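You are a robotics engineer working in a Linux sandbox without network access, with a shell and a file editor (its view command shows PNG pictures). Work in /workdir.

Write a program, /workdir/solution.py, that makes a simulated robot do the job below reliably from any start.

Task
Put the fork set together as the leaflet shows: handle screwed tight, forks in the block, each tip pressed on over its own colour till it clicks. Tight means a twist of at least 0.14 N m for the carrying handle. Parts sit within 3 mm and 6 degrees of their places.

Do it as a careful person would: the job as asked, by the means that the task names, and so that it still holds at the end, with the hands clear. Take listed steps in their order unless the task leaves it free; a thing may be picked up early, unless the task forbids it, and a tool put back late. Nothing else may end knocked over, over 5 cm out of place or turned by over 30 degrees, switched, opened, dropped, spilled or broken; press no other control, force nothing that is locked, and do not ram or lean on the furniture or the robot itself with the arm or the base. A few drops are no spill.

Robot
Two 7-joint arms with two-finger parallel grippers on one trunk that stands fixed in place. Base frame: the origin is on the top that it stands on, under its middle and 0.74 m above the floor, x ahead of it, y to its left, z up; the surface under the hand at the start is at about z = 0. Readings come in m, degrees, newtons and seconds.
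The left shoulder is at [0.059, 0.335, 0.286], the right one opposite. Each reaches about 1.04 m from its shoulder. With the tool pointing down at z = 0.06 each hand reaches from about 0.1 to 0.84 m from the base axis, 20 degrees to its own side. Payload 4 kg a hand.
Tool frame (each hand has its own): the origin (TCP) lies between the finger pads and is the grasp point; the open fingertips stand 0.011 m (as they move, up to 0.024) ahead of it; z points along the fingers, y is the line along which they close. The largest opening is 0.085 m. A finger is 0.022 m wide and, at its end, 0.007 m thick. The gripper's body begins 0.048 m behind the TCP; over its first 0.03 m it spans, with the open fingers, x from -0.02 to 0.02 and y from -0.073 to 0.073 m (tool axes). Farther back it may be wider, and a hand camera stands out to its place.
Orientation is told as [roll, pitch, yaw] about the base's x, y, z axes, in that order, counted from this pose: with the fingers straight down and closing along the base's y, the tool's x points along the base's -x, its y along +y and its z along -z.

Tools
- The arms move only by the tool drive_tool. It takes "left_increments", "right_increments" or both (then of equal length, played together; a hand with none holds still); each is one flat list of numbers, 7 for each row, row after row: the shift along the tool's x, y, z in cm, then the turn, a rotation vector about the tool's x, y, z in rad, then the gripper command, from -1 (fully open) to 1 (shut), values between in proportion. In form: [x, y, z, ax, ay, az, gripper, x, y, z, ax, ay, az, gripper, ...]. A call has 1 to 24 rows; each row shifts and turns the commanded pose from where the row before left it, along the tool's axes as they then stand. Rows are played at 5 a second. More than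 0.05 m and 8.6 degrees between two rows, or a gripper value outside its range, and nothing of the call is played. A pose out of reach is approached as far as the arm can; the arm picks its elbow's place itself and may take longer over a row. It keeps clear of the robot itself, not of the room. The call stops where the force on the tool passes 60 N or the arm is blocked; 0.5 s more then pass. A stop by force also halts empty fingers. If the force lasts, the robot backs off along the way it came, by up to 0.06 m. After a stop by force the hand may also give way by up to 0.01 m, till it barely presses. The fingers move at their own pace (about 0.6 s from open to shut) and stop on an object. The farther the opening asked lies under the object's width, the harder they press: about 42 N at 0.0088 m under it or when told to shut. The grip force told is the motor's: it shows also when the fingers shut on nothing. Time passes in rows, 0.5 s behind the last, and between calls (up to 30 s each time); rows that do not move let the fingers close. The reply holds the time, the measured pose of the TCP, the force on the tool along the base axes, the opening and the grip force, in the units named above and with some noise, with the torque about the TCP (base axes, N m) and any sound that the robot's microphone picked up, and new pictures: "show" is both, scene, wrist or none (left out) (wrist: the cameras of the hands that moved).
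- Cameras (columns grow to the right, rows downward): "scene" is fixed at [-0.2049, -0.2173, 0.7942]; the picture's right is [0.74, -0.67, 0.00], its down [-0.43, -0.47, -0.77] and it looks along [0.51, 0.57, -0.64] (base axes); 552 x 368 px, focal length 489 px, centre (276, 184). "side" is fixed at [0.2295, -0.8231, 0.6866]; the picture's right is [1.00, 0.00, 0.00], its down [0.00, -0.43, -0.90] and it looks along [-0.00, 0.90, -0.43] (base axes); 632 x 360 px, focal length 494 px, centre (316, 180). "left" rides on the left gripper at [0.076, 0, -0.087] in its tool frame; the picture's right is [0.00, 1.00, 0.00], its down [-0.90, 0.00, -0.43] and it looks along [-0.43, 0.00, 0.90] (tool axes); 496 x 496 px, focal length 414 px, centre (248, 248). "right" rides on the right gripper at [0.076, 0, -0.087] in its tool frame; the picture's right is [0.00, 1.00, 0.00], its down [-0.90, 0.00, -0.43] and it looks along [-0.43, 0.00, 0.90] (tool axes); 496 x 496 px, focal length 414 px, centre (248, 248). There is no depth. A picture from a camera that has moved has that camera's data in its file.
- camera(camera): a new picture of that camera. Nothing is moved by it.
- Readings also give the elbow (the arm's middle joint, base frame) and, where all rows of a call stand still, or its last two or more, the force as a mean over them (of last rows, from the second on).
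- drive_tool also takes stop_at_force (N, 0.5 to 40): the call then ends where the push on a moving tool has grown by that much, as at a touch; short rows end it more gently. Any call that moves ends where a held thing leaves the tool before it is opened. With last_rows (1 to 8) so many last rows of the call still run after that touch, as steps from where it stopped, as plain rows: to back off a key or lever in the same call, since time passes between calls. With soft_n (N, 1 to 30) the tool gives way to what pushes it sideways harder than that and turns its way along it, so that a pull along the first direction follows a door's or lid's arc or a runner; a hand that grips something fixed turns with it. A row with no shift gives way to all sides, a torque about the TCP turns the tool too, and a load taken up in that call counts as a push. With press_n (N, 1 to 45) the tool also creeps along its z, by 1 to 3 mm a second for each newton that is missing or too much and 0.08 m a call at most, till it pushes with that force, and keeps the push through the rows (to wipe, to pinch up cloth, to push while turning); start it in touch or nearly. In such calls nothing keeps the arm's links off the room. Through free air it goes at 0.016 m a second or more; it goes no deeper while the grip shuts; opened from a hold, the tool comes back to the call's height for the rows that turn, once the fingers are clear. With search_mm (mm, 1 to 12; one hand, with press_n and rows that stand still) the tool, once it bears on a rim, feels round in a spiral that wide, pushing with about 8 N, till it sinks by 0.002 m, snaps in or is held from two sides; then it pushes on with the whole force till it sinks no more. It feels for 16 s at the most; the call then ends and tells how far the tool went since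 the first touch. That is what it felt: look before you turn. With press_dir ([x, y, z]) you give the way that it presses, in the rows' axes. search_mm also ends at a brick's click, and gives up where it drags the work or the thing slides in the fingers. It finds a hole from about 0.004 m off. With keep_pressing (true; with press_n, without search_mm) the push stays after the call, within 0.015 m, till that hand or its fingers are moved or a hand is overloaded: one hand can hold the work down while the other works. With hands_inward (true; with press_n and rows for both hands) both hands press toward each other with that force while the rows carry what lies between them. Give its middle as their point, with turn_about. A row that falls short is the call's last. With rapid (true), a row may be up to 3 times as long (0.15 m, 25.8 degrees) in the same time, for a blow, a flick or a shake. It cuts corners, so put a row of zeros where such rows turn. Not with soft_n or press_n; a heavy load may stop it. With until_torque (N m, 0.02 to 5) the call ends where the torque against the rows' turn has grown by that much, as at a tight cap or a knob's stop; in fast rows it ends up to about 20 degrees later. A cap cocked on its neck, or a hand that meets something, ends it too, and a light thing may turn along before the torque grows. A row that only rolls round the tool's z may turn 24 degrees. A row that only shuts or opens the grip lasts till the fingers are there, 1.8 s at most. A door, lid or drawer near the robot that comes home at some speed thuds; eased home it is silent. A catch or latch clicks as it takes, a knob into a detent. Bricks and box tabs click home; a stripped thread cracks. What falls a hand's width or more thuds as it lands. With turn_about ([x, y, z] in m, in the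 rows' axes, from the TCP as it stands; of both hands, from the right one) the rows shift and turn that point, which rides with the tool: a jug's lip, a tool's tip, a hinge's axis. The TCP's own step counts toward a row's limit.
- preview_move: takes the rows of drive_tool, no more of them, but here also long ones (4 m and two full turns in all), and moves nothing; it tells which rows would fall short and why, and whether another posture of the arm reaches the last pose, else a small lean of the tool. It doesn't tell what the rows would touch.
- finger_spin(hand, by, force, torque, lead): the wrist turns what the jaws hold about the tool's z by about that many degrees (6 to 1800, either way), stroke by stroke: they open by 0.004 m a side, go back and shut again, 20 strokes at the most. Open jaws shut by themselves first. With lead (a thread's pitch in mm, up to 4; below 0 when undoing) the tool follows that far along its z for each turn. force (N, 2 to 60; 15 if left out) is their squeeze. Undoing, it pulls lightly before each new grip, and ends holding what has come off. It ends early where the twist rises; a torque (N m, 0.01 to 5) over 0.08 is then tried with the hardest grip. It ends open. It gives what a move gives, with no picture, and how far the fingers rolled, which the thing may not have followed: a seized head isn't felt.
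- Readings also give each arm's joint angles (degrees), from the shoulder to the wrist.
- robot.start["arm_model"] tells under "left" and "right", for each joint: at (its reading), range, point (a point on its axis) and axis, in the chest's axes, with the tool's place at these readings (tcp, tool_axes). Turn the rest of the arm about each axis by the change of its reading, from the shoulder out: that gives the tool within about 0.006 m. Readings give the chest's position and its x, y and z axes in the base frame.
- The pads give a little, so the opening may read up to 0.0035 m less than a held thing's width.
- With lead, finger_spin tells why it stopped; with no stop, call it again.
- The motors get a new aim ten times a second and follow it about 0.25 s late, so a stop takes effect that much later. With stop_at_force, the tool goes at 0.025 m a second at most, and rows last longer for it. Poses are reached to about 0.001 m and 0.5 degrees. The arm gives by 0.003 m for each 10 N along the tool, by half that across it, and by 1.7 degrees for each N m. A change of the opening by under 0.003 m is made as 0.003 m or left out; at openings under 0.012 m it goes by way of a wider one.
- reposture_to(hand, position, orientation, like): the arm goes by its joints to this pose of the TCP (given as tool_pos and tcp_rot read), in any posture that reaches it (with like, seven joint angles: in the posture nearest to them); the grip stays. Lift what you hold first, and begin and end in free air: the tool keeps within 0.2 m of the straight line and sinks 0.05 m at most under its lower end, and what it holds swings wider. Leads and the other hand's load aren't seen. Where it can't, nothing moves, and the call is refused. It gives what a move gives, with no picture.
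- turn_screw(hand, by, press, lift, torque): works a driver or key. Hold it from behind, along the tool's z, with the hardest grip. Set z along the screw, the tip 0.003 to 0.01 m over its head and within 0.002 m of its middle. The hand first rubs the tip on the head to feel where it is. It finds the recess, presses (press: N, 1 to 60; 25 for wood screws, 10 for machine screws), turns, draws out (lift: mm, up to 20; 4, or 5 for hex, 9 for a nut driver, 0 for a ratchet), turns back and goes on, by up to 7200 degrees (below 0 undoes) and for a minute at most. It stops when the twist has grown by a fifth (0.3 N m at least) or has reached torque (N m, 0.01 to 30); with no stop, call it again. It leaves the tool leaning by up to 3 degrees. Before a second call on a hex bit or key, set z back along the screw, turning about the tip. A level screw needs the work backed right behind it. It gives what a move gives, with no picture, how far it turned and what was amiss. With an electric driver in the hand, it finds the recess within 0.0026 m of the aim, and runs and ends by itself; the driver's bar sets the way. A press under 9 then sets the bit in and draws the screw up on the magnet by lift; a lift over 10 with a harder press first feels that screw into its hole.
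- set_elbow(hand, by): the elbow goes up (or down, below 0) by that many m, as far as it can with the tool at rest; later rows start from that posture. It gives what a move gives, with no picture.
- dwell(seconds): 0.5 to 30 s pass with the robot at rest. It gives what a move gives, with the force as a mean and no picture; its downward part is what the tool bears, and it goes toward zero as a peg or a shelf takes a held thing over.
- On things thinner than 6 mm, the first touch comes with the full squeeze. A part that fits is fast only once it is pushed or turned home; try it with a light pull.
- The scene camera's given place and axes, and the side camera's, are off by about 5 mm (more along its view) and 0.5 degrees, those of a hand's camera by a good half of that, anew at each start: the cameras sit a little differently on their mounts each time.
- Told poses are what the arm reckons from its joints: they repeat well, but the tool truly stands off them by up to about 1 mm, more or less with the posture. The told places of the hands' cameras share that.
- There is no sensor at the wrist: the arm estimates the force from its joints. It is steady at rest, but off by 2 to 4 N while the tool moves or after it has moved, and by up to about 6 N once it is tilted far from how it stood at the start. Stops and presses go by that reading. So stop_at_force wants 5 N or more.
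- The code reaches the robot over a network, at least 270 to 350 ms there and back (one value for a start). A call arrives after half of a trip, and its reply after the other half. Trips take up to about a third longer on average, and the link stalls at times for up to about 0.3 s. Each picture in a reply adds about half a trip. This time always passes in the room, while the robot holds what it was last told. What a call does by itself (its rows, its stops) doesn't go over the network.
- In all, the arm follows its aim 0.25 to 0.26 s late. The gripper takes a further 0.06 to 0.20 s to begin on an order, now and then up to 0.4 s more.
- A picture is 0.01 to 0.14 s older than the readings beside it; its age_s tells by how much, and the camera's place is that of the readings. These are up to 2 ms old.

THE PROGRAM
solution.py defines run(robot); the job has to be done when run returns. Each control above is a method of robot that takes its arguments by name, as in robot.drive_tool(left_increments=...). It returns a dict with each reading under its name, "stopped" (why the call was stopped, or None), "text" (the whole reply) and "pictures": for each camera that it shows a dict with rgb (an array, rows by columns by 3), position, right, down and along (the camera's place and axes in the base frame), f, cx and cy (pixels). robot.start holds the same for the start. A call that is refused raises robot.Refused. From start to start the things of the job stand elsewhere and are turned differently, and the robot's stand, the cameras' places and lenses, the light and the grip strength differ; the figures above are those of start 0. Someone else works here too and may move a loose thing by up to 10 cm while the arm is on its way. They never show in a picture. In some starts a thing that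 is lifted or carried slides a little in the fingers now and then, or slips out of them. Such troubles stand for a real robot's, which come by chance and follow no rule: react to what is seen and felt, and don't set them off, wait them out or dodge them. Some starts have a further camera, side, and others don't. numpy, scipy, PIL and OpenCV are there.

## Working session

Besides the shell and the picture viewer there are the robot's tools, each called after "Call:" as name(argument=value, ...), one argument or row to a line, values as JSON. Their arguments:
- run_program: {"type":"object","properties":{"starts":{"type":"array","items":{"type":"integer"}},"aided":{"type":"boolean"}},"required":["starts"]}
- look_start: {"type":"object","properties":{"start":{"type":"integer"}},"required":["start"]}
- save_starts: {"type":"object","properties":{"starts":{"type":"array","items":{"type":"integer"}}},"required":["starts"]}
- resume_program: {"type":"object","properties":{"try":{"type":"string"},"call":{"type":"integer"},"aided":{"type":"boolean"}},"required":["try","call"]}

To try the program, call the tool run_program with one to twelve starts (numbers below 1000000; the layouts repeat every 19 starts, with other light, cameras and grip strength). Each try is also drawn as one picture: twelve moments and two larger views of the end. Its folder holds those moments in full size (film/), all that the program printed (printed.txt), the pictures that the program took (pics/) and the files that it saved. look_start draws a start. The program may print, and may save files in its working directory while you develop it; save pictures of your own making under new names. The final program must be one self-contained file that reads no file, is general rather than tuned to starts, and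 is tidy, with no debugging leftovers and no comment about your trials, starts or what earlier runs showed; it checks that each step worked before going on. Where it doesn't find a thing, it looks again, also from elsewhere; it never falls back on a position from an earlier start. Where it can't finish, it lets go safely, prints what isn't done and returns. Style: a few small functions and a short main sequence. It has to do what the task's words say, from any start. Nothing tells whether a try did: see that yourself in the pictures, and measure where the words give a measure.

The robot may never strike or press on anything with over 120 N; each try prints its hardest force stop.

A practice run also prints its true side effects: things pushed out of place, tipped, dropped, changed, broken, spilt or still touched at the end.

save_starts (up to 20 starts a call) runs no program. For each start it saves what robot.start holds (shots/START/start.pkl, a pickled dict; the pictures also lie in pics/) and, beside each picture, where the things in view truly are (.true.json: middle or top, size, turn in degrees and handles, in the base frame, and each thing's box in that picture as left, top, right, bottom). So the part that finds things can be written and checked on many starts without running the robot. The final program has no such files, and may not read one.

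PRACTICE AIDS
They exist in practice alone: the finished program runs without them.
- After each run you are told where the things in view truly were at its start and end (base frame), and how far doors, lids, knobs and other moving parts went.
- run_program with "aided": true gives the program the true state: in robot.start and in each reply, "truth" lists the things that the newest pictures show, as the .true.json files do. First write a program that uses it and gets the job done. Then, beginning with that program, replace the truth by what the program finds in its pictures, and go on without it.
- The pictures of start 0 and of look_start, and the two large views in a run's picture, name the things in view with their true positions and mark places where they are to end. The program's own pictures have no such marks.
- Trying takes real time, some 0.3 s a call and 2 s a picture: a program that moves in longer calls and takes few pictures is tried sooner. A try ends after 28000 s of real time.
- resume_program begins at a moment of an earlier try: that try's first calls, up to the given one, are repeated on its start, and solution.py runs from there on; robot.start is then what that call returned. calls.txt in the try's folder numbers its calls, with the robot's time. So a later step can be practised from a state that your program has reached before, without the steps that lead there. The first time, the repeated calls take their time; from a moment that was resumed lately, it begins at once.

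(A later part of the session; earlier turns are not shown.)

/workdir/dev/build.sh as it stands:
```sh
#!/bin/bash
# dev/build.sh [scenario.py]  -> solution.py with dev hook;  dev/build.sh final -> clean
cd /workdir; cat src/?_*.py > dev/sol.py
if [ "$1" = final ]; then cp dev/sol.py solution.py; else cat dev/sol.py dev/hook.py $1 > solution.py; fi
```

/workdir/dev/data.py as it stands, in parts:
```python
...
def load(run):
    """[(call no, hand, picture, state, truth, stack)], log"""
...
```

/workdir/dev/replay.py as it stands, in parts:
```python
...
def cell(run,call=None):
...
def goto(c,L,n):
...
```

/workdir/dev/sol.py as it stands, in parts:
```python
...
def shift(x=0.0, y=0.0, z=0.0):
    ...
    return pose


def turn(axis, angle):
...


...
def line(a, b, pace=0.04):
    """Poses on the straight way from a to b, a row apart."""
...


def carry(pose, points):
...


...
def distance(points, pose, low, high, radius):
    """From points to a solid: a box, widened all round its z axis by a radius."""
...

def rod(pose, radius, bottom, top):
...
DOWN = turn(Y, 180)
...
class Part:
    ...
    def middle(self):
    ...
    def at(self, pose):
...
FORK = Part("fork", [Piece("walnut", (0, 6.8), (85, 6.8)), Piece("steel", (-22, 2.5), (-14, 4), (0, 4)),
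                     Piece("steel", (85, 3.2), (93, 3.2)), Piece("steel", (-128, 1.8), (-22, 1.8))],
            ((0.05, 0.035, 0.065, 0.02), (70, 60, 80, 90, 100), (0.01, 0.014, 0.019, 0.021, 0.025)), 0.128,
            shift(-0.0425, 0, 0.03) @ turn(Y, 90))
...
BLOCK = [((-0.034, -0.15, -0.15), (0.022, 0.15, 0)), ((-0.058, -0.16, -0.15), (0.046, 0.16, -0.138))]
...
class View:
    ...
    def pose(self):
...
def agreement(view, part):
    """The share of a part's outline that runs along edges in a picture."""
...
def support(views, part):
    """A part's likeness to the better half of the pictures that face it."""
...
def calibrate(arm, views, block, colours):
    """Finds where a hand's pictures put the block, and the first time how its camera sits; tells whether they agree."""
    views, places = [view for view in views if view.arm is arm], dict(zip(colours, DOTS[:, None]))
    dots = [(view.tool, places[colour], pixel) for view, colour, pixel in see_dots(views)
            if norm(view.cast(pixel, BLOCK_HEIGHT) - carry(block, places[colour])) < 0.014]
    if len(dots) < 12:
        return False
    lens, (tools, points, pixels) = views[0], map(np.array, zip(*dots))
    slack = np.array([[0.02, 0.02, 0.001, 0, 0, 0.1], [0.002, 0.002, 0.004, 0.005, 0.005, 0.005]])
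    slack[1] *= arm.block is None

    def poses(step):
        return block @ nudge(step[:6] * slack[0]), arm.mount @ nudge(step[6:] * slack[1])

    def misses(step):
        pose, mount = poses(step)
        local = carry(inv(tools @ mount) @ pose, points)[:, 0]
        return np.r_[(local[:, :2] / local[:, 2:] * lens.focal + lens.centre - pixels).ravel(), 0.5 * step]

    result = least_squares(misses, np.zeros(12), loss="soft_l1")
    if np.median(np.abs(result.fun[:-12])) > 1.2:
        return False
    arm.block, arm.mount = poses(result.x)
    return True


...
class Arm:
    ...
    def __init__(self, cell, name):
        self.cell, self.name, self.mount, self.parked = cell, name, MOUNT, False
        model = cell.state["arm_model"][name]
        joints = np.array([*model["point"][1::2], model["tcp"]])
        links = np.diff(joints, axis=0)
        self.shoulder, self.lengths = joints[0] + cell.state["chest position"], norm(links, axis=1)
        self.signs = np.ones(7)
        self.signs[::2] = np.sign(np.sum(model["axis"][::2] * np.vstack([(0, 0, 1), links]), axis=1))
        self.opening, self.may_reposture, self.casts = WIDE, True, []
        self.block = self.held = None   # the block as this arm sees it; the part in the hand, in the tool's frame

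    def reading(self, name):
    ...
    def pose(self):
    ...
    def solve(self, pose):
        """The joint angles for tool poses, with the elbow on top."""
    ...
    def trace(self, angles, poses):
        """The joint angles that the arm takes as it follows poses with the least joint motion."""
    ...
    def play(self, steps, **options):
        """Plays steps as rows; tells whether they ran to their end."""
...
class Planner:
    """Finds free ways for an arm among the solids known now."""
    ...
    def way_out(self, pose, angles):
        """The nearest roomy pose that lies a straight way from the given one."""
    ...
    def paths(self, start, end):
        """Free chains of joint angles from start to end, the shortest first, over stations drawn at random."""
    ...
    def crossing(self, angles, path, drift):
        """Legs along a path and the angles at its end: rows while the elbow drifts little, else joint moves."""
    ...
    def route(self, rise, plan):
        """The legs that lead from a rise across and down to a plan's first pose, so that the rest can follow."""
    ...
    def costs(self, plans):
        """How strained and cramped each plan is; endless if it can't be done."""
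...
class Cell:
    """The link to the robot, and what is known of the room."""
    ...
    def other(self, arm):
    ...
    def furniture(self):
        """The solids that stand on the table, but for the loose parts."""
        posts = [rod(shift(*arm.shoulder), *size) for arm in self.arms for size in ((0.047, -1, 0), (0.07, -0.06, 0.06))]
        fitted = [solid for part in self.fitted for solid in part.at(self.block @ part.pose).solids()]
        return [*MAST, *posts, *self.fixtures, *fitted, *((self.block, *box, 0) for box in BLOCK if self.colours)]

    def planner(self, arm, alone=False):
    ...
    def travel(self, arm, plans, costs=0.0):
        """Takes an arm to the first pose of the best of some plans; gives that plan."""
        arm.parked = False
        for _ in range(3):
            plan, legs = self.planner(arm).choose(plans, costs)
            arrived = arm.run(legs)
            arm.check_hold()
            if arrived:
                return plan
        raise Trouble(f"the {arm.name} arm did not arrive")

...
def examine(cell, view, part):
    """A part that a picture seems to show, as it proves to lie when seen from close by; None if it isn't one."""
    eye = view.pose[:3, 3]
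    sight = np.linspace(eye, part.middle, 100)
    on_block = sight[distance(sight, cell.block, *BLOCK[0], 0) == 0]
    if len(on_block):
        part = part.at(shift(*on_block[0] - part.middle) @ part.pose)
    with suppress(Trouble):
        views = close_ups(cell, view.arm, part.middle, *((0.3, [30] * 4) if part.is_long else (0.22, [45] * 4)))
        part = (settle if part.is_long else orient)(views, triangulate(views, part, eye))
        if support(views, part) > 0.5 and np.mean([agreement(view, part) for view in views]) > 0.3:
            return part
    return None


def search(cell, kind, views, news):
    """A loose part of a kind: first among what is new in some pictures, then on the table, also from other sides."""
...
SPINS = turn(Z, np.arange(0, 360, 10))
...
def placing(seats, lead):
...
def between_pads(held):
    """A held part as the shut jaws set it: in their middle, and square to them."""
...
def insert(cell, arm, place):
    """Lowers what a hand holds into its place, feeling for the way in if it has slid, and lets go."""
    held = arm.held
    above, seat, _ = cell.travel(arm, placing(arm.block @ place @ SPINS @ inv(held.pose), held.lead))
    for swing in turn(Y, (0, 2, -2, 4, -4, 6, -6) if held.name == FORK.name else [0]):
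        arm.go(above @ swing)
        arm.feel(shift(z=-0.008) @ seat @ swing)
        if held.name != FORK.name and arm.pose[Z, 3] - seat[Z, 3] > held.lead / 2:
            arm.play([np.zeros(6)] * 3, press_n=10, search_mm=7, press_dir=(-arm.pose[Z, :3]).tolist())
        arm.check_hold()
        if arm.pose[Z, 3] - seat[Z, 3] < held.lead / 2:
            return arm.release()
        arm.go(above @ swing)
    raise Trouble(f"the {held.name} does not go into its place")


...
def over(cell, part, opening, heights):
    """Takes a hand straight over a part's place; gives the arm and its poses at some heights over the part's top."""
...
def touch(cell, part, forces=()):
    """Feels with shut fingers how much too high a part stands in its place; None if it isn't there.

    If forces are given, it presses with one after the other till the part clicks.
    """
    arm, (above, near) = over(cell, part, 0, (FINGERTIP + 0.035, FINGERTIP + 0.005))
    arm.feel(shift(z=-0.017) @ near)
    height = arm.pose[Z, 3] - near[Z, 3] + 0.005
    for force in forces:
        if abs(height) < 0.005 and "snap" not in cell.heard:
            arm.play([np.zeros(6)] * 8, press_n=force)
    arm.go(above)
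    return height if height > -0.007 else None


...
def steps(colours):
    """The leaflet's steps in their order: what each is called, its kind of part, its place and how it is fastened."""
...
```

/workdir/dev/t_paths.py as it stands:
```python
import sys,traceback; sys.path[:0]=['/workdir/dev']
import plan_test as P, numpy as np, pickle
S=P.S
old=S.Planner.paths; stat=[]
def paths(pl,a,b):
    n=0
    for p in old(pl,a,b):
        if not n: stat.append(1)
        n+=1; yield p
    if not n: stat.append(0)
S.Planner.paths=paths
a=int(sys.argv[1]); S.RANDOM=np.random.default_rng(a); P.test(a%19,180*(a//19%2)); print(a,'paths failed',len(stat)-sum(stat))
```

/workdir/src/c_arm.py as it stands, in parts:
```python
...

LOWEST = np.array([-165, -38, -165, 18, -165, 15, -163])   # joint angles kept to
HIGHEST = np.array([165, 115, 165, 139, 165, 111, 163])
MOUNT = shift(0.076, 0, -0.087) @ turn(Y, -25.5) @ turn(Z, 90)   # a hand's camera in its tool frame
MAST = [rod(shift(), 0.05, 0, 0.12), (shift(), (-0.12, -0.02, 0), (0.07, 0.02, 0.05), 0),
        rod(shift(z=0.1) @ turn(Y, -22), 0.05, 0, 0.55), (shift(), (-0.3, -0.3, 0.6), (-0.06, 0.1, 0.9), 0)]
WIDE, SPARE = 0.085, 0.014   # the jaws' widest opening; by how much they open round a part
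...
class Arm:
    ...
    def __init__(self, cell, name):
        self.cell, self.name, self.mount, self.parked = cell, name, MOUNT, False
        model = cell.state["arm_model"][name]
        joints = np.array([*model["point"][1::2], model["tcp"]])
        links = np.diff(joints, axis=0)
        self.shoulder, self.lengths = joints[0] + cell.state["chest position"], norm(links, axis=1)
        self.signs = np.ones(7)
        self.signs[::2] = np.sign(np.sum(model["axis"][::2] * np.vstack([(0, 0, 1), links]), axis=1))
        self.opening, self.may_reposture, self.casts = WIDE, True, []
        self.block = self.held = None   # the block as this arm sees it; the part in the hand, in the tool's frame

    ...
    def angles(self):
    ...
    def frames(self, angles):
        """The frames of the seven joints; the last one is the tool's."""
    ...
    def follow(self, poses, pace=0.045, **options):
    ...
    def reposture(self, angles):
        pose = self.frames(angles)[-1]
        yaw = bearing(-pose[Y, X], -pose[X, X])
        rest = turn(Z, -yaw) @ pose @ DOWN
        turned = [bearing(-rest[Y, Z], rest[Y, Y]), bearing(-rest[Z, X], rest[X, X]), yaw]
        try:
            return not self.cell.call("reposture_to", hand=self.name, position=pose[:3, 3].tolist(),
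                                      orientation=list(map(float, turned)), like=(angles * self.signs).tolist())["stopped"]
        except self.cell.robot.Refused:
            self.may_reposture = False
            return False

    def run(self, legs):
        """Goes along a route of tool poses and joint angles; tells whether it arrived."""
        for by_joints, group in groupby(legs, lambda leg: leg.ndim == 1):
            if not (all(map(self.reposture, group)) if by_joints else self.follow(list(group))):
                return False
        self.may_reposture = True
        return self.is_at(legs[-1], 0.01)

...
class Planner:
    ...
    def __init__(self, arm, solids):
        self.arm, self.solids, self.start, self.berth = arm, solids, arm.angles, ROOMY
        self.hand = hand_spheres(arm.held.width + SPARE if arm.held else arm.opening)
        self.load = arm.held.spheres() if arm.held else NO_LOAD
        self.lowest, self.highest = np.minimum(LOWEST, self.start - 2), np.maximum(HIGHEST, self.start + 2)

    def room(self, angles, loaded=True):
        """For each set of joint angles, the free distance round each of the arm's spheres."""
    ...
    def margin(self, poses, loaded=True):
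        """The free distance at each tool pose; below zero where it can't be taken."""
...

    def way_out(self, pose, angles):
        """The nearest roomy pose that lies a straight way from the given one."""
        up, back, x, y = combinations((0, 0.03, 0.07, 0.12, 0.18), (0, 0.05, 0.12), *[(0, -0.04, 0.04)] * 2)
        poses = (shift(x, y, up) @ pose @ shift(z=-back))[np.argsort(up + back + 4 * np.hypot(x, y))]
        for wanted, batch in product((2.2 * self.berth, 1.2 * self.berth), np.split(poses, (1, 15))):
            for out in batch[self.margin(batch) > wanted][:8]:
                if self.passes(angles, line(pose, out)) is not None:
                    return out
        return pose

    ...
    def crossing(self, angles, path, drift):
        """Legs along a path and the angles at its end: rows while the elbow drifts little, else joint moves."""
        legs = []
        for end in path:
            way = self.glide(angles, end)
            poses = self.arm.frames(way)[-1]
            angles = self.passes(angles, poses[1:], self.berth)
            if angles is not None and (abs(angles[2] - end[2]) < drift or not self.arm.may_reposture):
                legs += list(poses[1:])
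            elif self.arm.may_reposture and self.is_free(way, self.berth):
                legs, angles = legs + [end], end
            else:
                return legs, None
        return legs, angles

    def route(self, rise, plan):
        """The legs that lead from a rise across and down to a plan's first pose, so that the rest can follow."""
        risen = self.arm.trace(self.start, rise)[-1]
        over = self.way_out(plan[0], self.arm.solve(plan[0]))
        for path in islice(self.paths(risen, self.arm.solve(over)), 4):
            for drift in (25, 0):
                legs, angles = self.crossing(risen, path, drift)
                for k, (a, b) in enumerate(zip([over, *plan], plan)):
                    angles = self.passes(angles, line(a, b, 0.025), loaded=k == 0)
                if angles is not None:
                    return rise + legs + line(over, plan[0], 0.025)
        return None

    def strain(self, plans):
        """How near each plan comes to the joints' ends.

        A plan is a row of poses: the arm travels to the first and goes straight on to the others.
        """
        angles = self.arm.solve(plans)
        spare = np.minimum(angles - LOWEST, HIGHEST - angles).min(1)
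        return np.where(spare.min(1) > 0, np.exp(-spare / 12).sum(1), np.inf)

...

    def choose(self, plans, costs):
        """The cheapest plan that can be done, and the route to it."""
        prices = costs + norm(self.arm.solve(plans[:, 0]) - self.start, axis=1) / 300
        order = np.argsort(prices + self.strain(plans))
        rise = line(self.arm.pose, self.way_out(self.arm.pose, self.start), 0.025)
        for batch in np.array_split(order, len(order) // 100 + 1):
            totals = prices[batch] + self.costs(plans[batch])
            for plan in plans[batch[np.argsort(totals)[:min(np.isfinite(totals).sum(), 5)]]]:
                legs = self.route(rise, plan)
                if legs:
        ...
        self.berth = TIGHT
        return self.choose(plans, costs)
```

```bash
cd /workdir; python - <<'E'
p='src/b_see.py'; s=open(p).read()
s=s.replace("[[0.02, 0.02, 0.001, 0, 0, 0.1]","[[0.02, 0.02, 0, 0, 0, 0.1]"); open(p,'w').write(s)
p='src/e_job.py'; s=open(p).read()
s=s.replace('''    for force in forces:
        if abs(height) < 0.005 and "snap" not in cell.heard:
            arm.play([np.zeros(6)] * 8, press_n=force)
''','''    for force in forces if abs(height) < 0.005 else ():
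        arm.play([np.zeros(6)] * 8, press_n=force)
        if "snap" in cell.heard:
            break
'''); open(p,'w').write(s)
E
dev/build.sh; cat > dev/t_noway.py <<'E'
import sys,time; sys.path[:0]=['/workdir/dev']
import sol as S, data, replay, numpy as np
from itertools import islice
np.set_printoptions(precision=0,suppress=True,linewidth=200)
def setup(run,call,lean,hole):
    c,V,L=replay.cell(run,call); a=c.arms[0]
    c.fitted=[k.at(p) for _,k,p,_ in islice(S.steps(c.colours),1+hole)]; place=list(S.steps(c.colours))[1+hole][2]
    n=[l[0] for l in L if l[0]<=call and l[4].endswith('pick_up/jaws')][-1]; replay.goto(c,L,n)
    f=min([p for p in c.loose if p.name=='fork'],key=lambda p:S.norm(p.middle-a.pose[:3,3]))
    a.held=S.between_pads(f.at(S.inv(a.pose)@f.pose)); c.loose=[p for p in c.loose if p.name!='handle' and not(p.name=='fork' and p.middle[1]<=f.middle[1])]
    replay.goto(c,L,call); c.arms[1].parked=True
    return c,a,S.placing(a.block@place@S.SPINS@S.inv(a.held.pose),a.held.lead),L
CASES=[('021_start130',140,70,2),('021_start132',145,-80,2),('021_start137',135,70,2)]
if __name__=='__main__':
  for case in CASES:
    c,a,plans,L=setup(*case); pl=c.planner(a); co=pl.costs(plans)
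    print(case,'start',pl.start,'finite',np.isfinite(co).sum(), [ (l[0],l[1],l[2].get('like') and np.array(l[2]['like']),np.array(l[3]['left_joint angles'])) for l in L[case[1]+1:case[1]+2]])
    out=pl.way_out(a.pose,pl.start); rise=S.line(a.pose,out,.025); risen=a.trace(pl.start,rise)[-1]; print(' risen',risen,a.pose[:3,3]*1e3,out[:3,3]*1e3)
    for k in np.argsort(co)[:min(5,np.isfinite(co).sum())]:
        plan=plans[k]; over=pl.way_out(plan[0],a.solve(plan[0])); ps=list(islice(pl.paths(risen,a.solve(over)),4)); res=[]
        for a.may_reposture in (True,False):
            res.append([pl.crossing(risen,p,25)[1] is not None for p in ps]); res.append(pl.route(rise,plan) is not None)
        print('  ',round(co[k],1),a.solve(plan[0]),a.solve(over),over[2,3].round(2),len(ps),res)
E
grep -c fetched runs/021_start13{0,2,7}/dbg.txt; for s in 0 2 7; do sed -n '1,/NOWAY/p' runs/021_start13$s/dbg.txt | grep -c "fetched fork"; done; python dev/t_noway.py
```

```text
runs/021_start130/dbg.txt:14
runs/021_start132/dbg.txt:9
runs/021_start137/dbg.txt:14
3
3
2
('021_start130', 140, 70, 2) start [ -9.  35.   3. 111.  -8.  54.  -7.] finite 2 [(141, 'drive_tool', None, array([  8.,  31.,   4., 110.,  -7.,  58.,  -7.]))]
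 risen [ -9.  32.   4. 110.  -7.  59.  -7.] [369. 277.  78.] [369. 277. 108.]
   1.3 [ -5.  29.   0. 102. -52. 101. 141.] [ -5.  26.   0.  99. -53. 104. 137.] 0.38 4 [[True, True, True, True], True, [False, False, False, False], False]
   1.4 [ -1.  24.   0. 110. -56.  95. 141.] [ -1.  21.   0. 108. -56.  98. 136.] 0.38 4 [[True, True, True, True], True, [False, False, False, False], False]
('021_start132', 145, -80, 2) start [  26.   38.   19.  104.  -17.   55. -133.] finite 1 [(146, 'drive_tool', None, array([  19.,   21.,   -5.,   83.,   -1.,   61., -128.]))]
 risen [  25.   35.   20.  102.  -16.   59. -134.] [367. 559.  79.] [367. 559. 109.]
   1.4 [ 81.  20.   0. 135. -49.  97. -19.] [ 81.  15.   0. 133. -50. 102. -24.] 0.37 4 [[True, True, True, True], False, [True, True, True, True], False]
('021_start137', 135, 70, 2) start [-4. 40.  3. 99. -6. 61. -4.] finite 1 [(136, 'drive_tool', None, array([ 3., 40.,  4., 98., -6., 61., -4.]))]
 risen [-4. 40.  3. 99. -6. 61. -4.] [436. 308.  78.] [436. 308.  78.]
   1.7 [ 11.  35.   0.  89. -49. 108. 139.] [ 11.  33.   0.  87. -50. 111. 135.] 0.38 4 [[True, True, True, True], True, [False, False, False, False], False]
```

```bash
cd /workdir; cat > /tmp/a.py <<'E'
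import sys; sys.path[:0]=['/workdir/dev']
from t_noway import *
c,a,plans,L=setup(*CASES[1]); pl=c.planner(a); co=pl.costs(plans); plan=plans[co.argmin()]
print(a.solve(plan),pl.margin(plan)*1e3)
q=a.solve(plan[0])
for p0,p1 in zip(plan,plan[1:]):
    way=a.trace(q,S.line(p0,p1,.025)); q=way[-1]; r=pl.room(way,False); print(np.c_[way,r.min(1)*1e3,r.argmin(1)])
import glob,pickle
rows=[]
for f in sorted(glob.glob('runs/0[12][018]_*/log.pkl')):
    if f[5:8] not in('018','020','021'): continue
    L=pickle.load(open(f,'rb')); prev=L[0][3]
    for n,name,k,r,stack in L:
        if name=='reposture_to' and .0125<prev[k['hand']+'_finger_gap']<.0145: rows.append((prev[k['hand']+'_tool_pos'][2],k['position'][2]))
        if 'left_tool_pos' in r: prev=r
print(len(rows),(np.array(sorted(rows))[:40]*1e3).T)
E
python /tmp/a.py; sed -n 140,144p runs/021_start130/calls.txt | cut -c1-400; sed -n 135,139p runs/021_start137/calls.txt | cut -c1-400; cat dev/s_hand.py | head -20
```

```text
[[ 81.  20.   0. 135. -49.  97. -19.]
 [ 81.  48.   0. 139. -50.  76.   5.]
 [ 88.  46.   0. 133. -42.  81.  -1.]] [12. -7. 14.]
[[ 81.  24.  -0. 137. -48.  93. -15.  51.   0.]
 [ 81.  29.  -0. 138. -48.  89. -10.  41. 130.]
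 [ 81.  33.  -0. 139. -48.  85.  -6.  21. 130.]
 [ 81.  38.  -0. 139. -49.  82.  -2.  11. 130.]
 [ 81.  43.  -0. 139. -49.  79.   2.   7. 146.]
 [ 81.  48.  -0. 139. -50.  76.   5.   7. 146.]]
[[ 83.  47.   1. 137. -47.  78.   4.  12.   3.]
 [ 84.  47.   2. 135. -45.  80.   2.  15.   3.]
 [ 86.  46.   3. 133. -43.  82.   1.  16.   3.]]
104 [[ 65.  67.  75.  76.  76.  78.  78.  78.  78.  78.  79.  79.  79.  79.  81.  81.  82.  82.  96. 106. 106. 107. 108. 112. 118. 122. 126. 128. 129. 137. 150. 166. 166. 187. 192. 193. 194. 196. 201.
  208.]
 [395. 209. 247. 243. 137. 322.  96. 375. 184. 273. 274. 273. 361. 173. 376. 447. 210. 243. 223. 377. 377. 376. 317. 376. 379. 322. 196. 293. 237. 477. 223. 337. 383. 400. 410. 375. 319. 343. 337.
  282.]]
140 475.4 s drive_tool
141 477.0 s drive_tool
142 513.0 s drive_tool
143 515.6 s drive_tool
144 518.5 s drive_tool
135 444.6 s drive_tool
136 446.1 s drive_tool
137 482.5 s drive_tool
138 484.9 s drive_tool
139 487.7 s drive_tool
def _scenario(robot):
    cell = Cell(robot); L, R = cell.arms
    cell.edges = np.array([0.68, 0.75])
    P = np.array([0.38, 0.14, 0.33])
    cell.park(R)
    cams = shift(*(P + (0, 0, 0.09))) @ turn(X, -90) @ turn(Z, range(0, 360, 90)) @ shift(z=-0.29)
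    for yaw in (180, 135, 90, 45, 225, 270):
        try:
            cell.travel(L, (shift(*P) @ turn(Z, yaw) @ DOWN)[None, None]); L.jaws(0.031)
            if yaw == 180: cell.travel(R, (cams @ inv(MOUNT))[:, None])
            cell.snap(R)
        except Trouble as e: print(yaw, e)
```

```bash
cd /workdir; python - <<'E'
import pickle; s=pickle.load(open('shots/0/start.pkl','rb')); print(s['arm_model']['left']['range'])
E
cat > dev/s_ref.py <<'E'
def _scenario(robot):
    cell = Cell(robot); L, R = cell.arms; L.opening = 0
    q0 = L.angles; home = L.pose; print(q0, home[:3, 3])
    T = np.array([-5, 26, 0, 99, -53, 104, 137.]) if q0[1] < 35 else np.array([11, 33, 0, 87, -50, 111, 135.])
    def attempt(name, q):
        ok = L.reposture(q); print(name, L.frames(q)[-1][:3, 3], ok, L.angles.round()); return ok
    if attempt('plain', T): return
    for up in (0.03, 0.07, 0.12, 0.2):
        L.follow([shift(z=up) @ home])
        if attempt(f'up {up}', T): return
    attempt('higher end', T - (0, 8, 0, 4, 0, 0, 0))
E
dev/build.sh dev/s_ref.py
```

```text
[[-175.0, 175.0], [-126.0, 126.0], [-175.0, 175.0], [2.0, 145.0], [-175.0, 175.0], [-117.0, 117.0], [-175.0, 175.0]]
```

Call:
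resume_program(
  try="021_start130",
  call=141,
)

```text
start 130: the program ran to its end; ended at 492 s after 7 calls; force stops 0; side effects: fk fork is still touched; picture: runs/022_start130/film.png
truly, at the start (base frame, m): dipping fork middle [0.279, 0.391, 0.03], turned -84.0 degrees; dipping fork middle [0.284, 0.35, 0.03], turned -84.0 degrees; dipping fork middle [0.288, 0.31, 0.03], turned -84.0 degrees; dipping fork middle [0.293, 0.269, 0.03], turned -84.0 degrees; dipping fork middle [0.297, 0.228, 0.03], turned -84.0 degrees; dipping fork middle [0.302, 0.187, 0.03], turned -84.0 degrees; carrying handle middle [0.197, -0.245, 0.016], turned 86.0 degrees; red fork tip middle [0.425, -0.043, 0.009], turned -121.0 degrees; yellow fork tip middle [0.088, 0.064, 0.009], turned 160.0 degrees; green fork tip middle [0.221, -0.118, 0.009], turned -16.0 degrees; blue fork tip middle [0.188, 0.089, 0.009], turned -136.0 degrees; white fork tip middle [0.381, -0.347, 0.009], turned -81.0 degrees; purple fork tip middle [0.083, -0.063, 0.009], turned 42.0 degrees; leaflet middle [0.535, 0.22, 0.133], turned -90.0 degrees; fork block middle [0.3, -0.065, 0.081], turned -90.0 degrees; notched rest middle [0.31, 0.291, 0.016], turned -84.0 degrees
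truly, at the end (base frame, m): dipping fork middle [0.279, 0.391, 0.03], turned -83.0 degrees; dipping fork middle [0.284, 0.351, 0.03], turned -83.0 degrees; dipping fork middle [0.288, 0.31, 0.03], turned -83.0 degrees; dipping fork middle [0.309, 0.064, 0.309], turned 133.0 degrees; dipping fork middle [0.306, 0.029, 0.133], turned 133.0 degrees; dipping fork middle [0.306, -0.01, 0.133], turned 139.0 degrees; carrying handle middle [0.306, -0.065, 0.205], turned 68.0 degrees; red fork tip middle [0.425, -0.043, 0.009], turned -121.0 degrees; yellow fork tip middle [0.088, 0.064, 0.009], turned 160.0 degrees; green fork tip middle [0.221, -0.118, 0.009], turned -16.0 degrees; blue fork tip middle [0.188, 0.089, 0.009], turned -136.0 degrees; white fork tip middle [0.381, -0.347, 0.009], turned -81.0 degrees; purple fork tip middle [0.083, -0.063, 0.009], turned 42.0 degrees; fork block middle [0.3, -0.065, 0.081], turned -90.0 degrees; lime chunk middle [0.261, -0.528, 0.021], turned -82.0 degrees; red cherry pepper middle [0.321, -0.528, 0.021], turned -67.0 degrees
```

Call:
resume_program(
  try="021_start137",
  call=136,
)

```text
start 137: the program ran to its end; ended at 461 s after 7 calls; force stops 0; side effects: fk fork is still touched; picture: runs/023_start137/film.png
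truly, at the start (base frame, m): dipping fork middle [0.34, 0.463, 0.03], turned -83.0 degrees; dipping fork middle [0.344, 0.422, 0.03], turned -83.0 degrees; dipping fork middle [0.349, 0.381, 0.03], turned -83.0 degrees; dipping fork middle [0.354, 0.34, 0.03], turned -83.0 degrees; dipping fork middle [0.358, 0.3, 0.03], turned -83.0 degrees; dipping fork middle [0.363, 0.259, 0.03], turned -83.0 degrees; carrying handle middle [0.218, -0.001, 0.016], turned 162.0 degrees; red fork tip middle [0.251, -0.189, 0.009], turned -161.0 degrees; yellow fork tip middle [0.222, -0.132, 0.009], turned 2.0 degrees; green fork tip middle [0.449, -0.166, 0.009], turned -165.0 degrees; blue fork tip middle [0.317, 0.075, 0.009], turned 160.0 degrees; white fork tip middle [0.289, 0.195, 0.009], turned -31.0 degrees; purple fork tip middle [0.303, 0.016, 0.009], turned 99.0 degrees; fork block middle [0.4, 0.035, 0.081], turned -90.0 degrees; notched rest middle [0.371, 0.363, 0.016], turned -83.0 degrees; leaflet middle [0.611, 0.264, 0.133], turned -85.0 degrees
truly, at the end (base frame, m): dipping fork middle [0.339, 0.462, 0.03], turned -83.0 degrees; dipping fork middle [0.344, 0.422, 0.03], turned -83.0 degrees; dipping fork middle [0.349, 0.38, 0.03], turned -84.0 degrees; dipping fork middle [0.354, 0.34, 0.03], turned -83.0 degrees; dipping fork middle [0.408, 0.167, 0.305], turned 145.0 degrees; dipping fork middle [0.406, 0.091, 0.133], turned -111.0 degrees; carrying handle middle [0.406, 0.035, 0.205], turned -144.0 degrees; red fork tip middle [0.251, -0.189, 0.009], turned -161.0 degrees; yellow fork tip middle [0.222, -0.132, 0.009], turned 2.0 degrees; green fork tip middle [0.449, -0.166, 0.009], turned -165.0 degrees; blue fork tip middle [0.317, 0.075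, 0.009], turned 160.0 degrees; white fork tip middle [0.289, 0.195, 0.009], turned -31.0 degrees; purple fork tip middle [0.303, 0.016, 0.009], turned 99.0 degrees; fork block middle [0.4, 0.035, 0.081], turned -90.0 degrees; leaflet middle [0.611, 0.264, 0.133], turned -85.0 degrees; lemongrass chunk middle [0.301, -0.428, 0.019], turned -80.0 degrees
```

```bash
cd /workdir; cat runs/022*/dbg.txt runs/023*/dbg.txt | cut -c1-150; python - <<'E'
import sys; sys.path[:0]=['/workdir/dev']
import sol as S, pickle, numpy as np
for r in ('021_start130','021_start137'):
    L=pickle.load(open(f'runs/{r}/log.pkl','rb'))
    class R: start=L[0][3]
    c=S.Cell(R); a=c.arms[0]; c.state=L[141 if '130' in r else 136][3]; q=a.angles
    T=np.array([-5, 26, 0, 99, -53, 104, 137.]) if q[1] < 35 else np.array([11, 33, 0, 87, -50, 111, 135.])
    P=a.frames(np.linspace(q,T,12))[-1]
    held=S.inv(S.shift(z=.05)@S.turn(S.Y,-70)@S.DOWN@S.shift(z=-.01)); held2=S.inv(S.shift(z=.05)@S.turn(S.Y,70)@S.DOWN@S.shift(z=-.01))
    for h in (held,held2): print((S.carry(P@h,[(0,0,-.128)])[:,0].T*1e3).round()[:,::1] if (P[-1]@h)[2,2]>.9 else '')
    print((P[:,2,3]*1e3).round())
E
```

```text
[ -8.858   31.6771   3.5896 109.7115  -7.0684  58.4757  -7.4261] [0.3686 0.2772 0.1078]
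  [1] REFUSED reposture_to it found no way there; nothing moved
plain [0.3142 0.0723 0.3787] False [ -9.  32.   4. 110.  -7.  58.  -7.]
  [3] REFUSED reposture_to it found no way there; nothing moved
up 0.03 [0.3142 0.0723 0.3787] False [ -9.  28.   4. 108.  -6.  63.  -9.]
  [5] REFUSED reposture_to it found no way there; nothing moved
up 0.07 [0.3142 0.0723 0.3787] False [ -9.  24.   4. 105.  -6.  70.  -9.]
up 0.12 [0.3142 0.0723 0.3787] True [ -3.  26.  -3.  99. -53. 103. 136.]
cpu 0 MB 111 calls 5 pics 0
[-3.5434 40.2428  3.5015 99.093  -5.75   60.693  -4.0929] [0.4359 0.3088 0.078 ]
  [1] REFUSED reposture_to it found no way there; nothing moved
plain [0.4133 0.1757 0.3761] False [-4. 40.  4. 99. -6. 61. -4.]
  [3] REFUSED reposture_to it found no way there; nothing moved
up 0.03 [0.4133 0.1757 0.3761] False [-4. 37.  4. 98. -5. 65. -5.]
  [5] REFUSED reposture_to it found no way there; nothing moved
up 0.07 [0.4133 0.1757 0.3761] False [-4. 34.  4. 95. -5. 71. -5.]
up 0.12 [0.4133 0.1757 0.3761] True [ 13.  33.  -3.  87. -49. 110. 134.]
cpu 0 MB 111 calls 5 pics 0

[[188. 177. 172. 172. 178. 188. 203. 221. 241. 264. 287. 310.]
 [256. 264. 270. 275. 274. 268. 254. 230. 198. 158. 112.  63.]
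 [ 98. 119. 135. 145. 149. 149. 146. 143. 144. 151. 168. 197.]]
[108. 122. 138. 156. 177. 199. 225. 252. 281. 312. 345. 379.]

[[256. 246. 241. 242. 248. 259. 274. 295. 319. 347. 377. 408.]
 [286. 295. 304. 310. 314. 312. 304. 289. 266. 237. 203. 167.]
 [ 69.  92. 110. 122. 129. 132. 132. 133. 136. 146. 164. 195.]]
[ 78.  94. 113. 133. 157. 182. 210. 240. 272. 306. 341. 376.]
```

```bash
cd /workdir; for f in runs/0*/dbg.txt; do awk -v f=$f '/fetched/{if(n>0)print f,last,s; last=$0;n=0;s=""} /^    insert/{s=s" "$2; if($2>4||$2<-4)n++} END{if(n>0)print f,last,s}' $f; done | sed 's,runs/,,; s,/dbg.txt,,; s/\[.*\] fetched//' | cut -c1-150; cat > /tmp/a.py <<'E'
import sys; sys.path[:0]=['/workdir/dev']
import sol as S, data, replay, numpy as np
c,V,L=replay.cell('021_start132',367); a=c.arms[1]; a.opening=.031; pl=c.planner(a); sol=pl.solids
print(a.frames(a.angles)[5][:3,3],(a.pose@a.mount)[:3,3])
for i,s in enumerate(sol):
    pl.solids=[s]; r=pl.room(a.angles[None])[0]
    if r.min()<.045: print(i,s[0][:3,3],s[1:],r.min().round(3),r.argmin(),pl.hand[r.argmin()-15] if r.argmin()>14 else '')
import glob,pickle,re
for f in sorted(glob.glob('runs/0*/log.pkl')):
    if f[5:8]<'016': continue
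    for n,name,k,r,stack in pickle.load(open(f,'rb')):
        m=re.search(r'(\w+) hand out of reach.*',r.get('text',''))
        if m: print(f[5:-8],n,stack[-35:],r[m[1]+'_tool_pos'],np.round(r[m[1]+'_joint angles']),m[0][:5],m[0][55:190])
E
python /tmp/a.py
```

```text
018_start2  handle right lean 80 roll 0 gap 0.0097  4.8
018_start2  fork left lean 60 roll 0 gap 0.0132  -4.1
020_start38  handle right lean -80 roll 0 gap 0.0097  7.6
020_start38  green tip left lean 60 roll 0 gap 0.0168  -6.7
020_start38  green tip left lean 0 roll 0 gap 0.0168  -7.2
020_start38  green tip left lean 0 roll 0 gap 0.0168  -7.7
020_start45  handle right lean 90 roll 0 gap 0.0095  21.9
020_start45  blue tip left lean 0 roll 0 gap 0.0164  -7.4
020_start45  blue tip left lean 0 roll 0 gap 0.0167  -7.5
020_start45  blue tip left lean 0 roll 0 gap 0.0167  -7.2
020_start47  blue tip right lean 0 roll 0 gap 0.0168  -7.2
020_start47  blue tip right lean 0 roll 0 gap 0.0168  -7.2
020_start47  blue tip right lean -7 roll 0 gap 0.0168  -7.2
020_start49  fork left lean -70 roll 0 gap 0.0132  128.6 129.0 0.3
020_start54  blue tip right lean -75 roll 0 gap 0.0163  -6.9
020_start54  blue tip right lean -75 roll 0 gap 0.0163  -7.6
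020_start54  blue tip left lean -15 roll 0 gap 0.0166  -7.2
021_start128  fork left lean -70 roll -10 gap 0.0133  127.4 126.8 126.9 125.7 126.5 125.0 -1.1
021_start129  fork left lean -70 roll 0 gap 0.0132  127.9 127.9 -0.4
021_start137  handle left lean -80 roll -10 gap 0.0097  8.6
021_start137  fork left lean 70 roll -10 gap 0.0132  16.3
021_start137  red tip left lean 0 roll 0 gap 0.0168  7.7
[0.154 0.187 0.33 ] [0.144 0.187 0.096]
0 [0. 0. 0.] ((-2, -2, -1), (2, 2, 0), 0) 0.016 130 [ 0.011 -0.022  0.022  0.002]
7 [0.06  0.336 0.286] ((0, 0, -1), (0, 0, 0), 0.047) 0.004 230 [-0.014 -0.064 -0.052  0.004]
8 [0.06  0.336 0.286] ((0, 0, -0.06), (0, 0, 0.06), 0.07) 0.023 12 
10 [ 0.064 -0.333  0.286] ((0, 0, -0.06), (0, 0, 0.06), 0.07) 0.035 0 
45 [0.033 0.227 0.   ] ((0, 0, np.float64(0.0)), (0, 0, np.float64(0.018)), np.float64(0.0085)) 0.006 26 [0.    0.015 0.022 0.002]
47 [0.08  0.157 0.   ] ((0, 0, np.float64(0.0)), (0, 0, np.float64(0.018)), np.float64(0.0085)) 0.04 68 [ 0.02   0.03  -0.018  0.004]
50 [0.06  0.336 0.286] ((0, 0, -0.06), (0, 0, np.float64(0.4207977661537666)), 0.07) 0.023 12 
021_start132 367 install/bring/pick_up/feel/follow [0.0453, 0.2246, 0.042] [ 67.  51. -21.  89.  -9.  38. -93.] right an: row 2 (row 2: the arm would meet the robot's body; short by 0.005 m and 0.0 degrees)
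021_start135 272 install/bring/pick_up/feel/follow [0.1496, 0.4064, 0.0313] [ 69.  66. -10.  56. -23.  45.  74.] right an: row 4 (row 4: the arm would meet the robot's body; short by 0.005 m and 0.0 degrees)
```

```bash
cd /workdir; sed -i "s/'021_start132',367/'021_start135',272/; /^import glob/,\$d" /tmp/a.py; python /tmp/a.py; cat > /tmp/c.py <<'E'
# the closest approaches to the posts, shoulders and mast that the robot allowed
import sys,glob,pickle; sys.path[:0]=['/workdir/dev']
import sol as S, numpy as np
R={}
for f in sorted(glob.glob('runs/0*/log.pkl')):
    if f[5:8] not in('016','017','018','021'): continue
    L=pickle.load(open(f,'rb'))
    class Rb: start=L[0][3]
    c=S.Cell(Rb)
    for n,name,k,r,stack in L:
        if name=='drive_tool' and 'pick_up/feel' in stack or 'release/follow' in stack:
            a=c.arms['right_increments' in k]; c.state=r; a.opening=float(a.reading('finger_gap')); o=c.other(a); q=a.angles
            for nm,s in (('post',S.rod(S.shift(*o.shoulder),.047,-1,0)),('own',S.rod(S.shift(*a.shoulder),.047,-1,0)),('shoulder',S.rod(S.shift(*o.shoulder),.07,-.06,.06)),*zip(('m0','m1','m2','m3'),S.MAST)):
                pl=S.Planner(a,[s]); rr=pl.room(q[None])[0]; R.setdefault(nm,[]).append((round(rr.min()*1e3),int(rr.argmin()),f[5:-8].replace('_start','/')))
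for k,v in R.items(): print(k,sorted(v)[:6])
E
python /tmp/c.py
```

```text
[0.252 0.291 0.299] [0.133 0.424 0.137]
0 [0. 0. 0.] ((-2, -2, -1), (2, 2, 0), 0) 0.005 146 [-0.011 -0.022  0.022  0.002]
7 [0.056 0.334 0.286] ((0, 0, -1), (0, 0, 0), 0.047) 0.008 203 [ 0.014 -0.064 -0.052  0.004]
8 [0.056 0.334 0.286] ((0, 0, -0.06), (0, 0, 0.06), 0.07) 0.01 324 [ 0.068 -0.04  -0.166  0.012]
10 [ 0.064 -0.333  0.286] ((0, 0, -0.06), (0, 0, 0.06), 0.07) 0.042 0 
47 [0.141 0.415 0.   ] ((0, 0, np.float64(0.0)), (0, 0, np.float64(0.018)), np.float64(0.0085)) 0.005 134 [-0.    -0.015  0.022  0.002]
50 [0.056 0.334 0.286] ((0, 0, -0.06), (0, 0, np.float64(0.4208008792766479)), 0.07) 0.011 324 [ 0.068 -0.04  -0.166  0.012]
post [(3, 230, '021/132'), (7, 203, '021/135'), (15, 203, '018/2'), (18, 56, '018/7'), (19, 203, '021/134'), (21, 326, '021/134')]
own [(67, 228, '021/132'), (82, 0, '021/136'), (83, 0, '018/7'), (84, 0, '018/14'), (84, 0, '018/2'), (84, 0, '018/2')]
shoulder [(2, 8, '021/136'), (3, 8, '018/3'), (4, 8, '021/134'), (4, 8, '021/138'), (5, 8, '018/6'), (5, 8, '021/137')]
m0 [(14, 72, '021/130'), (16, 234, '021/130'), (23, 95, '021/130'), (27, 8, '021/137'), (50, 8, '021/131'), (56, 112, '021/136')]
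m1 [(16, 76, '021/130'), (26, 173, '021/130'), (28, 56, '021/130'), (46, 114, '021/136'), (47, 122, '018/3'), (51, 95, '021/138')]
m2 [(4, 8, '021/137'), (15, 5, '021/130'), (18, 8, '018/3'), (18, 8, '021/136'), (19, 94, '021/130'), (19, 234, '021/130')]
m3 [(4, 3, '021/136'), (9, 3, '018/3'), (11, 3, '021/131'), (14, 3, '021/137'), (18, 3, '018/3'), (18, 3, '021/139')]
```

```bash
cd /workdir; python - <<'E'
def edit(p,*pairs):
    s=open(p).read()
    for a,b in pairs:
        assert s.count(a)==1,(s.count(a),a); s=s.replace(a,b)
    open(p,'w').write(s)
edit('src/c_arm.py',
("[-165, -38, -165, 18, -165, 15, -163]","[-165, -40, -165, 16, -165, 13, -165]"),
("[165, 115, 165, 139, 165, 111, 163]","[165, 115, 165, 141, 165, 113, 165]"),
("MAST = [rod(shift(), 0.05, 0, 0.12)","MAST = [rod(shift(), 0.058, 0, 0.12)"),
("self.opening, self.may_reposture, self.casts = WIDE, True, []","self.opening, self.casts = WIDE, []"),
("            self.may_reposture = False\n",""),
("        self.may_reposture = True\n",""),
("np.minimum(LOWEST, self.start - 2), np.maximum(HIGHEST, self.start + 2)","np.minimum(LOWEST, self.start) - 1, np.maximum(HIGHEST, self.start) + 1"),
('''    def way_out(self, pose, angles):
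        """The nearest roomy pose that lies a straight way from the given one."""''','''    def way_out(self, pose, angles, lift):
        """The nearest roomy pose that lies a straight way from the given one, and about so much higher."""'''),
("np.argsort(up + back","np.argsort(np.abs(up - lift) + back"),
("if angles is not None and (abs(angles[2] - end[2]) < drift or not self.arm.may_reposture):","if angles is not None and abs(angles[2] - end[2]) < drift:"),
("elif self.arm.may_reposture and self.is_free","elif self.is_free"),
("def route(self, rise, plan):","def route(self, rise, plan, lift):"),
("self.way_out(plan[0], self.arm.solve(plan[0]))","self.way_out(plan[0], self.arm.solve(plan[0]), lift)"),
("np.exp(-spare / 12).sum(1)","(5 / np.maximum(spare, 0.1)).sum(1)"),
("def choose(self, plans, costs):","def choose(self, plans, costs, lift):"),
("self.way_out(self.arm.pose, self.start)","self.way_out(self.arm.pose, self.start, lift)"),
("self.route(rise, plan)","self.route(rise, plan, lift)"),
("return self.choose(plans, costs)","return self.choose(plans, costs, lift)"),
)
edit('src/d_cell.py',
("((0.047, -1, 0)","((0.06, -1, 0)"),
('''best of some plans; gives that plan."""
        arm.parked = False
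        for _ in range(3):
            plan, legs = self.planner(arm).choose(plans, costs)''','''best of some plans, by a higher way if it is stopped; gives that plan."""
        arm.parked = False
        for lift in (0, 0.12, 0.07, 0.18):
            plan, legs = self.planner(arm).choose(plans, costs, lift)'''))
edit('src/e_job.py',
('''        if support(views, part) > 0.5 and np.mean([agreement(view, part) for view in views]) > 0.3:
''','''        is_dot = distance([part.middle], cell.block, *BLOCK[0], 0) < 0.003
        if not is_dot and support(views, part) > 0.5 and np.mean([agreement(view, part) for view in views]) > 0.3:
'''),
('''    for swing in turn(Y, (0, 2, -2, 4, -4, 6, -6) if held.name == FORK.name else [0]):
''','''    swings = np.array((0, 2, 4, 6, -2, -4, -6, -8, 8) if held.name == FORK.name else [0])
    for swing in turn(Y, swings * np.sign(above[Y, Y])):   # first toward the block's broad side
'''))
E
dev/build.sh; cat dev/sol.py | awk 'length>120{print FILENAME": "length": "$0}' | cut -c1-60 | wc -l;  export OMP_NUM_THREADS=1; time (echo 18 16 35 2 4 37 14 0 3 12 9 17 | tr ' ' '\n' | xargs -P2 -n1 python dev/t_paths.py | sed "s,f:,,g")
```

```text
7
18 h:R-80/0@120 L-70/-10@-90 L-70/-10@-70 L-60/-10@-70 L-70/30@50 L-70/-0@40 L70/-10@40 r:L-7 y:R-30 g:R15 b:R0 w:R0 p:R30 | t=520 rep=22 lim=6 cpu=75
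18 paths failed 2
16 h:L-80/-0@-120 L-70/10@-120 L-70/20@-120 L-70/20@-130 L-60/20@10 L-60/20@-0 L80/-30@-0 r:L0 y:R-7 g:L-7 b:R0 w:R-15 p:L-15 | t=495 rep=18 lim=9 cpu=99
16 paths failed 5
16 h:L-80/-10@-120 L-70/10@-120 L-70/20@-120 L-70/20@-130 L-60/20@10 L-60/20@0 L80/-30@-0 r:L-0 y:R-7 g:L-7 b:R0 w:R-15 p:L-7 | t=507 rep=20 lim=8 cpu=100
35 paths failed 5
2 h:R-80/0@20 L60/-0@-90 L60/0@-80 L60/0@-60 L60/0@70 L-70/0@50 L60/-20@60 r:L-7 y:L-7 g:L-0 b:R30 w:L-7 p:R-0 | t=455 rep=16 lim=11 cpu=79
2 paths failed 0
18 h:R90/0@130 L-70/-10@-90 L-70/-10@-70 L-60/-10@-70 L-70/30@50 L-70/-0@40 L70/-10@40 r:L-7 y:R30 g:R15 b:R-0 w:R0 p:R30 | t=513 rep=22 lim=8 cpu=68
37 paths failed 0
4 h:R70/-0@120 L70/0@-110 L70/0@-110 L-60/20@-110 L70/0@20 L70/0@20 L70/-10@10 r:L-0 y:L-0 g:L0 b:R-7 w:R0 p:R0 | t=451 rep=20 lim=10 cpu=85
4 paths failed 0
14 h:R80/0@130 L-70/-10@-90 L-70/-10@-70 L-70/-10@-60 L-70/-10@50 L-70/0@50 L-70/0@40 r:R22 y:R15 g:R22 b:L-7 w:R15 p:R0 | t=574 rep=30 lim=6 cpu=70
14 paths failed 0
0 h:R-80/0@120 L-70/-10@-80 L-70/-10@-70 L-70/-10@-60 L-70/-0@60 L-70/-0@50 L-80/10@40 r:L-7 y:R-30 g:R15 b:L-22 w:R7 p:R-0 | t=511 rep=22 lim=6 cpu=68
0 paths failed 0
3 h:L70/-0@-120 R-80/-0@-20 L-70/10@-110 L-70/20@-120 L70/0@10 L70/-0@0 L80/-10@-10 r:R0 y:R7 g:R-7 b:R-0 w:L7 p:L-7 | t=469 rep=20 lim=6 cpu=88
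3 paths failed 0
12 h:L70/0@-120 L-70/10@-110 L60/-0@-110 L60/-0@-120 L70/-0@10 L70/-10@-0 L70/-30@-10 r:R-0 y:R-0 g:R0 b:L0 w:L-15 p:L-7 | t=449 rep=13 lim=6 cpu=90
12 paths failed 0
9 h:R-90/0@-30 L70/0@-120 L70/0@-110 L70/-0@-120 L70/-10@10 L-70/30@0 L-80/30@-10 r:L7 y:L-0 g:L-0 b:L15 w:L-7 p:R0 | t=454 rep=17 lim=12 cpu=82
9 paths failed 0
17 h:L-90/0@10 R70/-10@-30 L60/0@-110 L60/0@-120 L70/-0@10 L70/-10@-0 L60/-30@0 r:L0 y:L0 g:L-0 b:L0 w:R0 p:R-0 | t=434 rep=13 lim=10 cpu=98
17 paths failed 0
real	8m39.622s
user	16m37.691s
sys	0m1.633s
```

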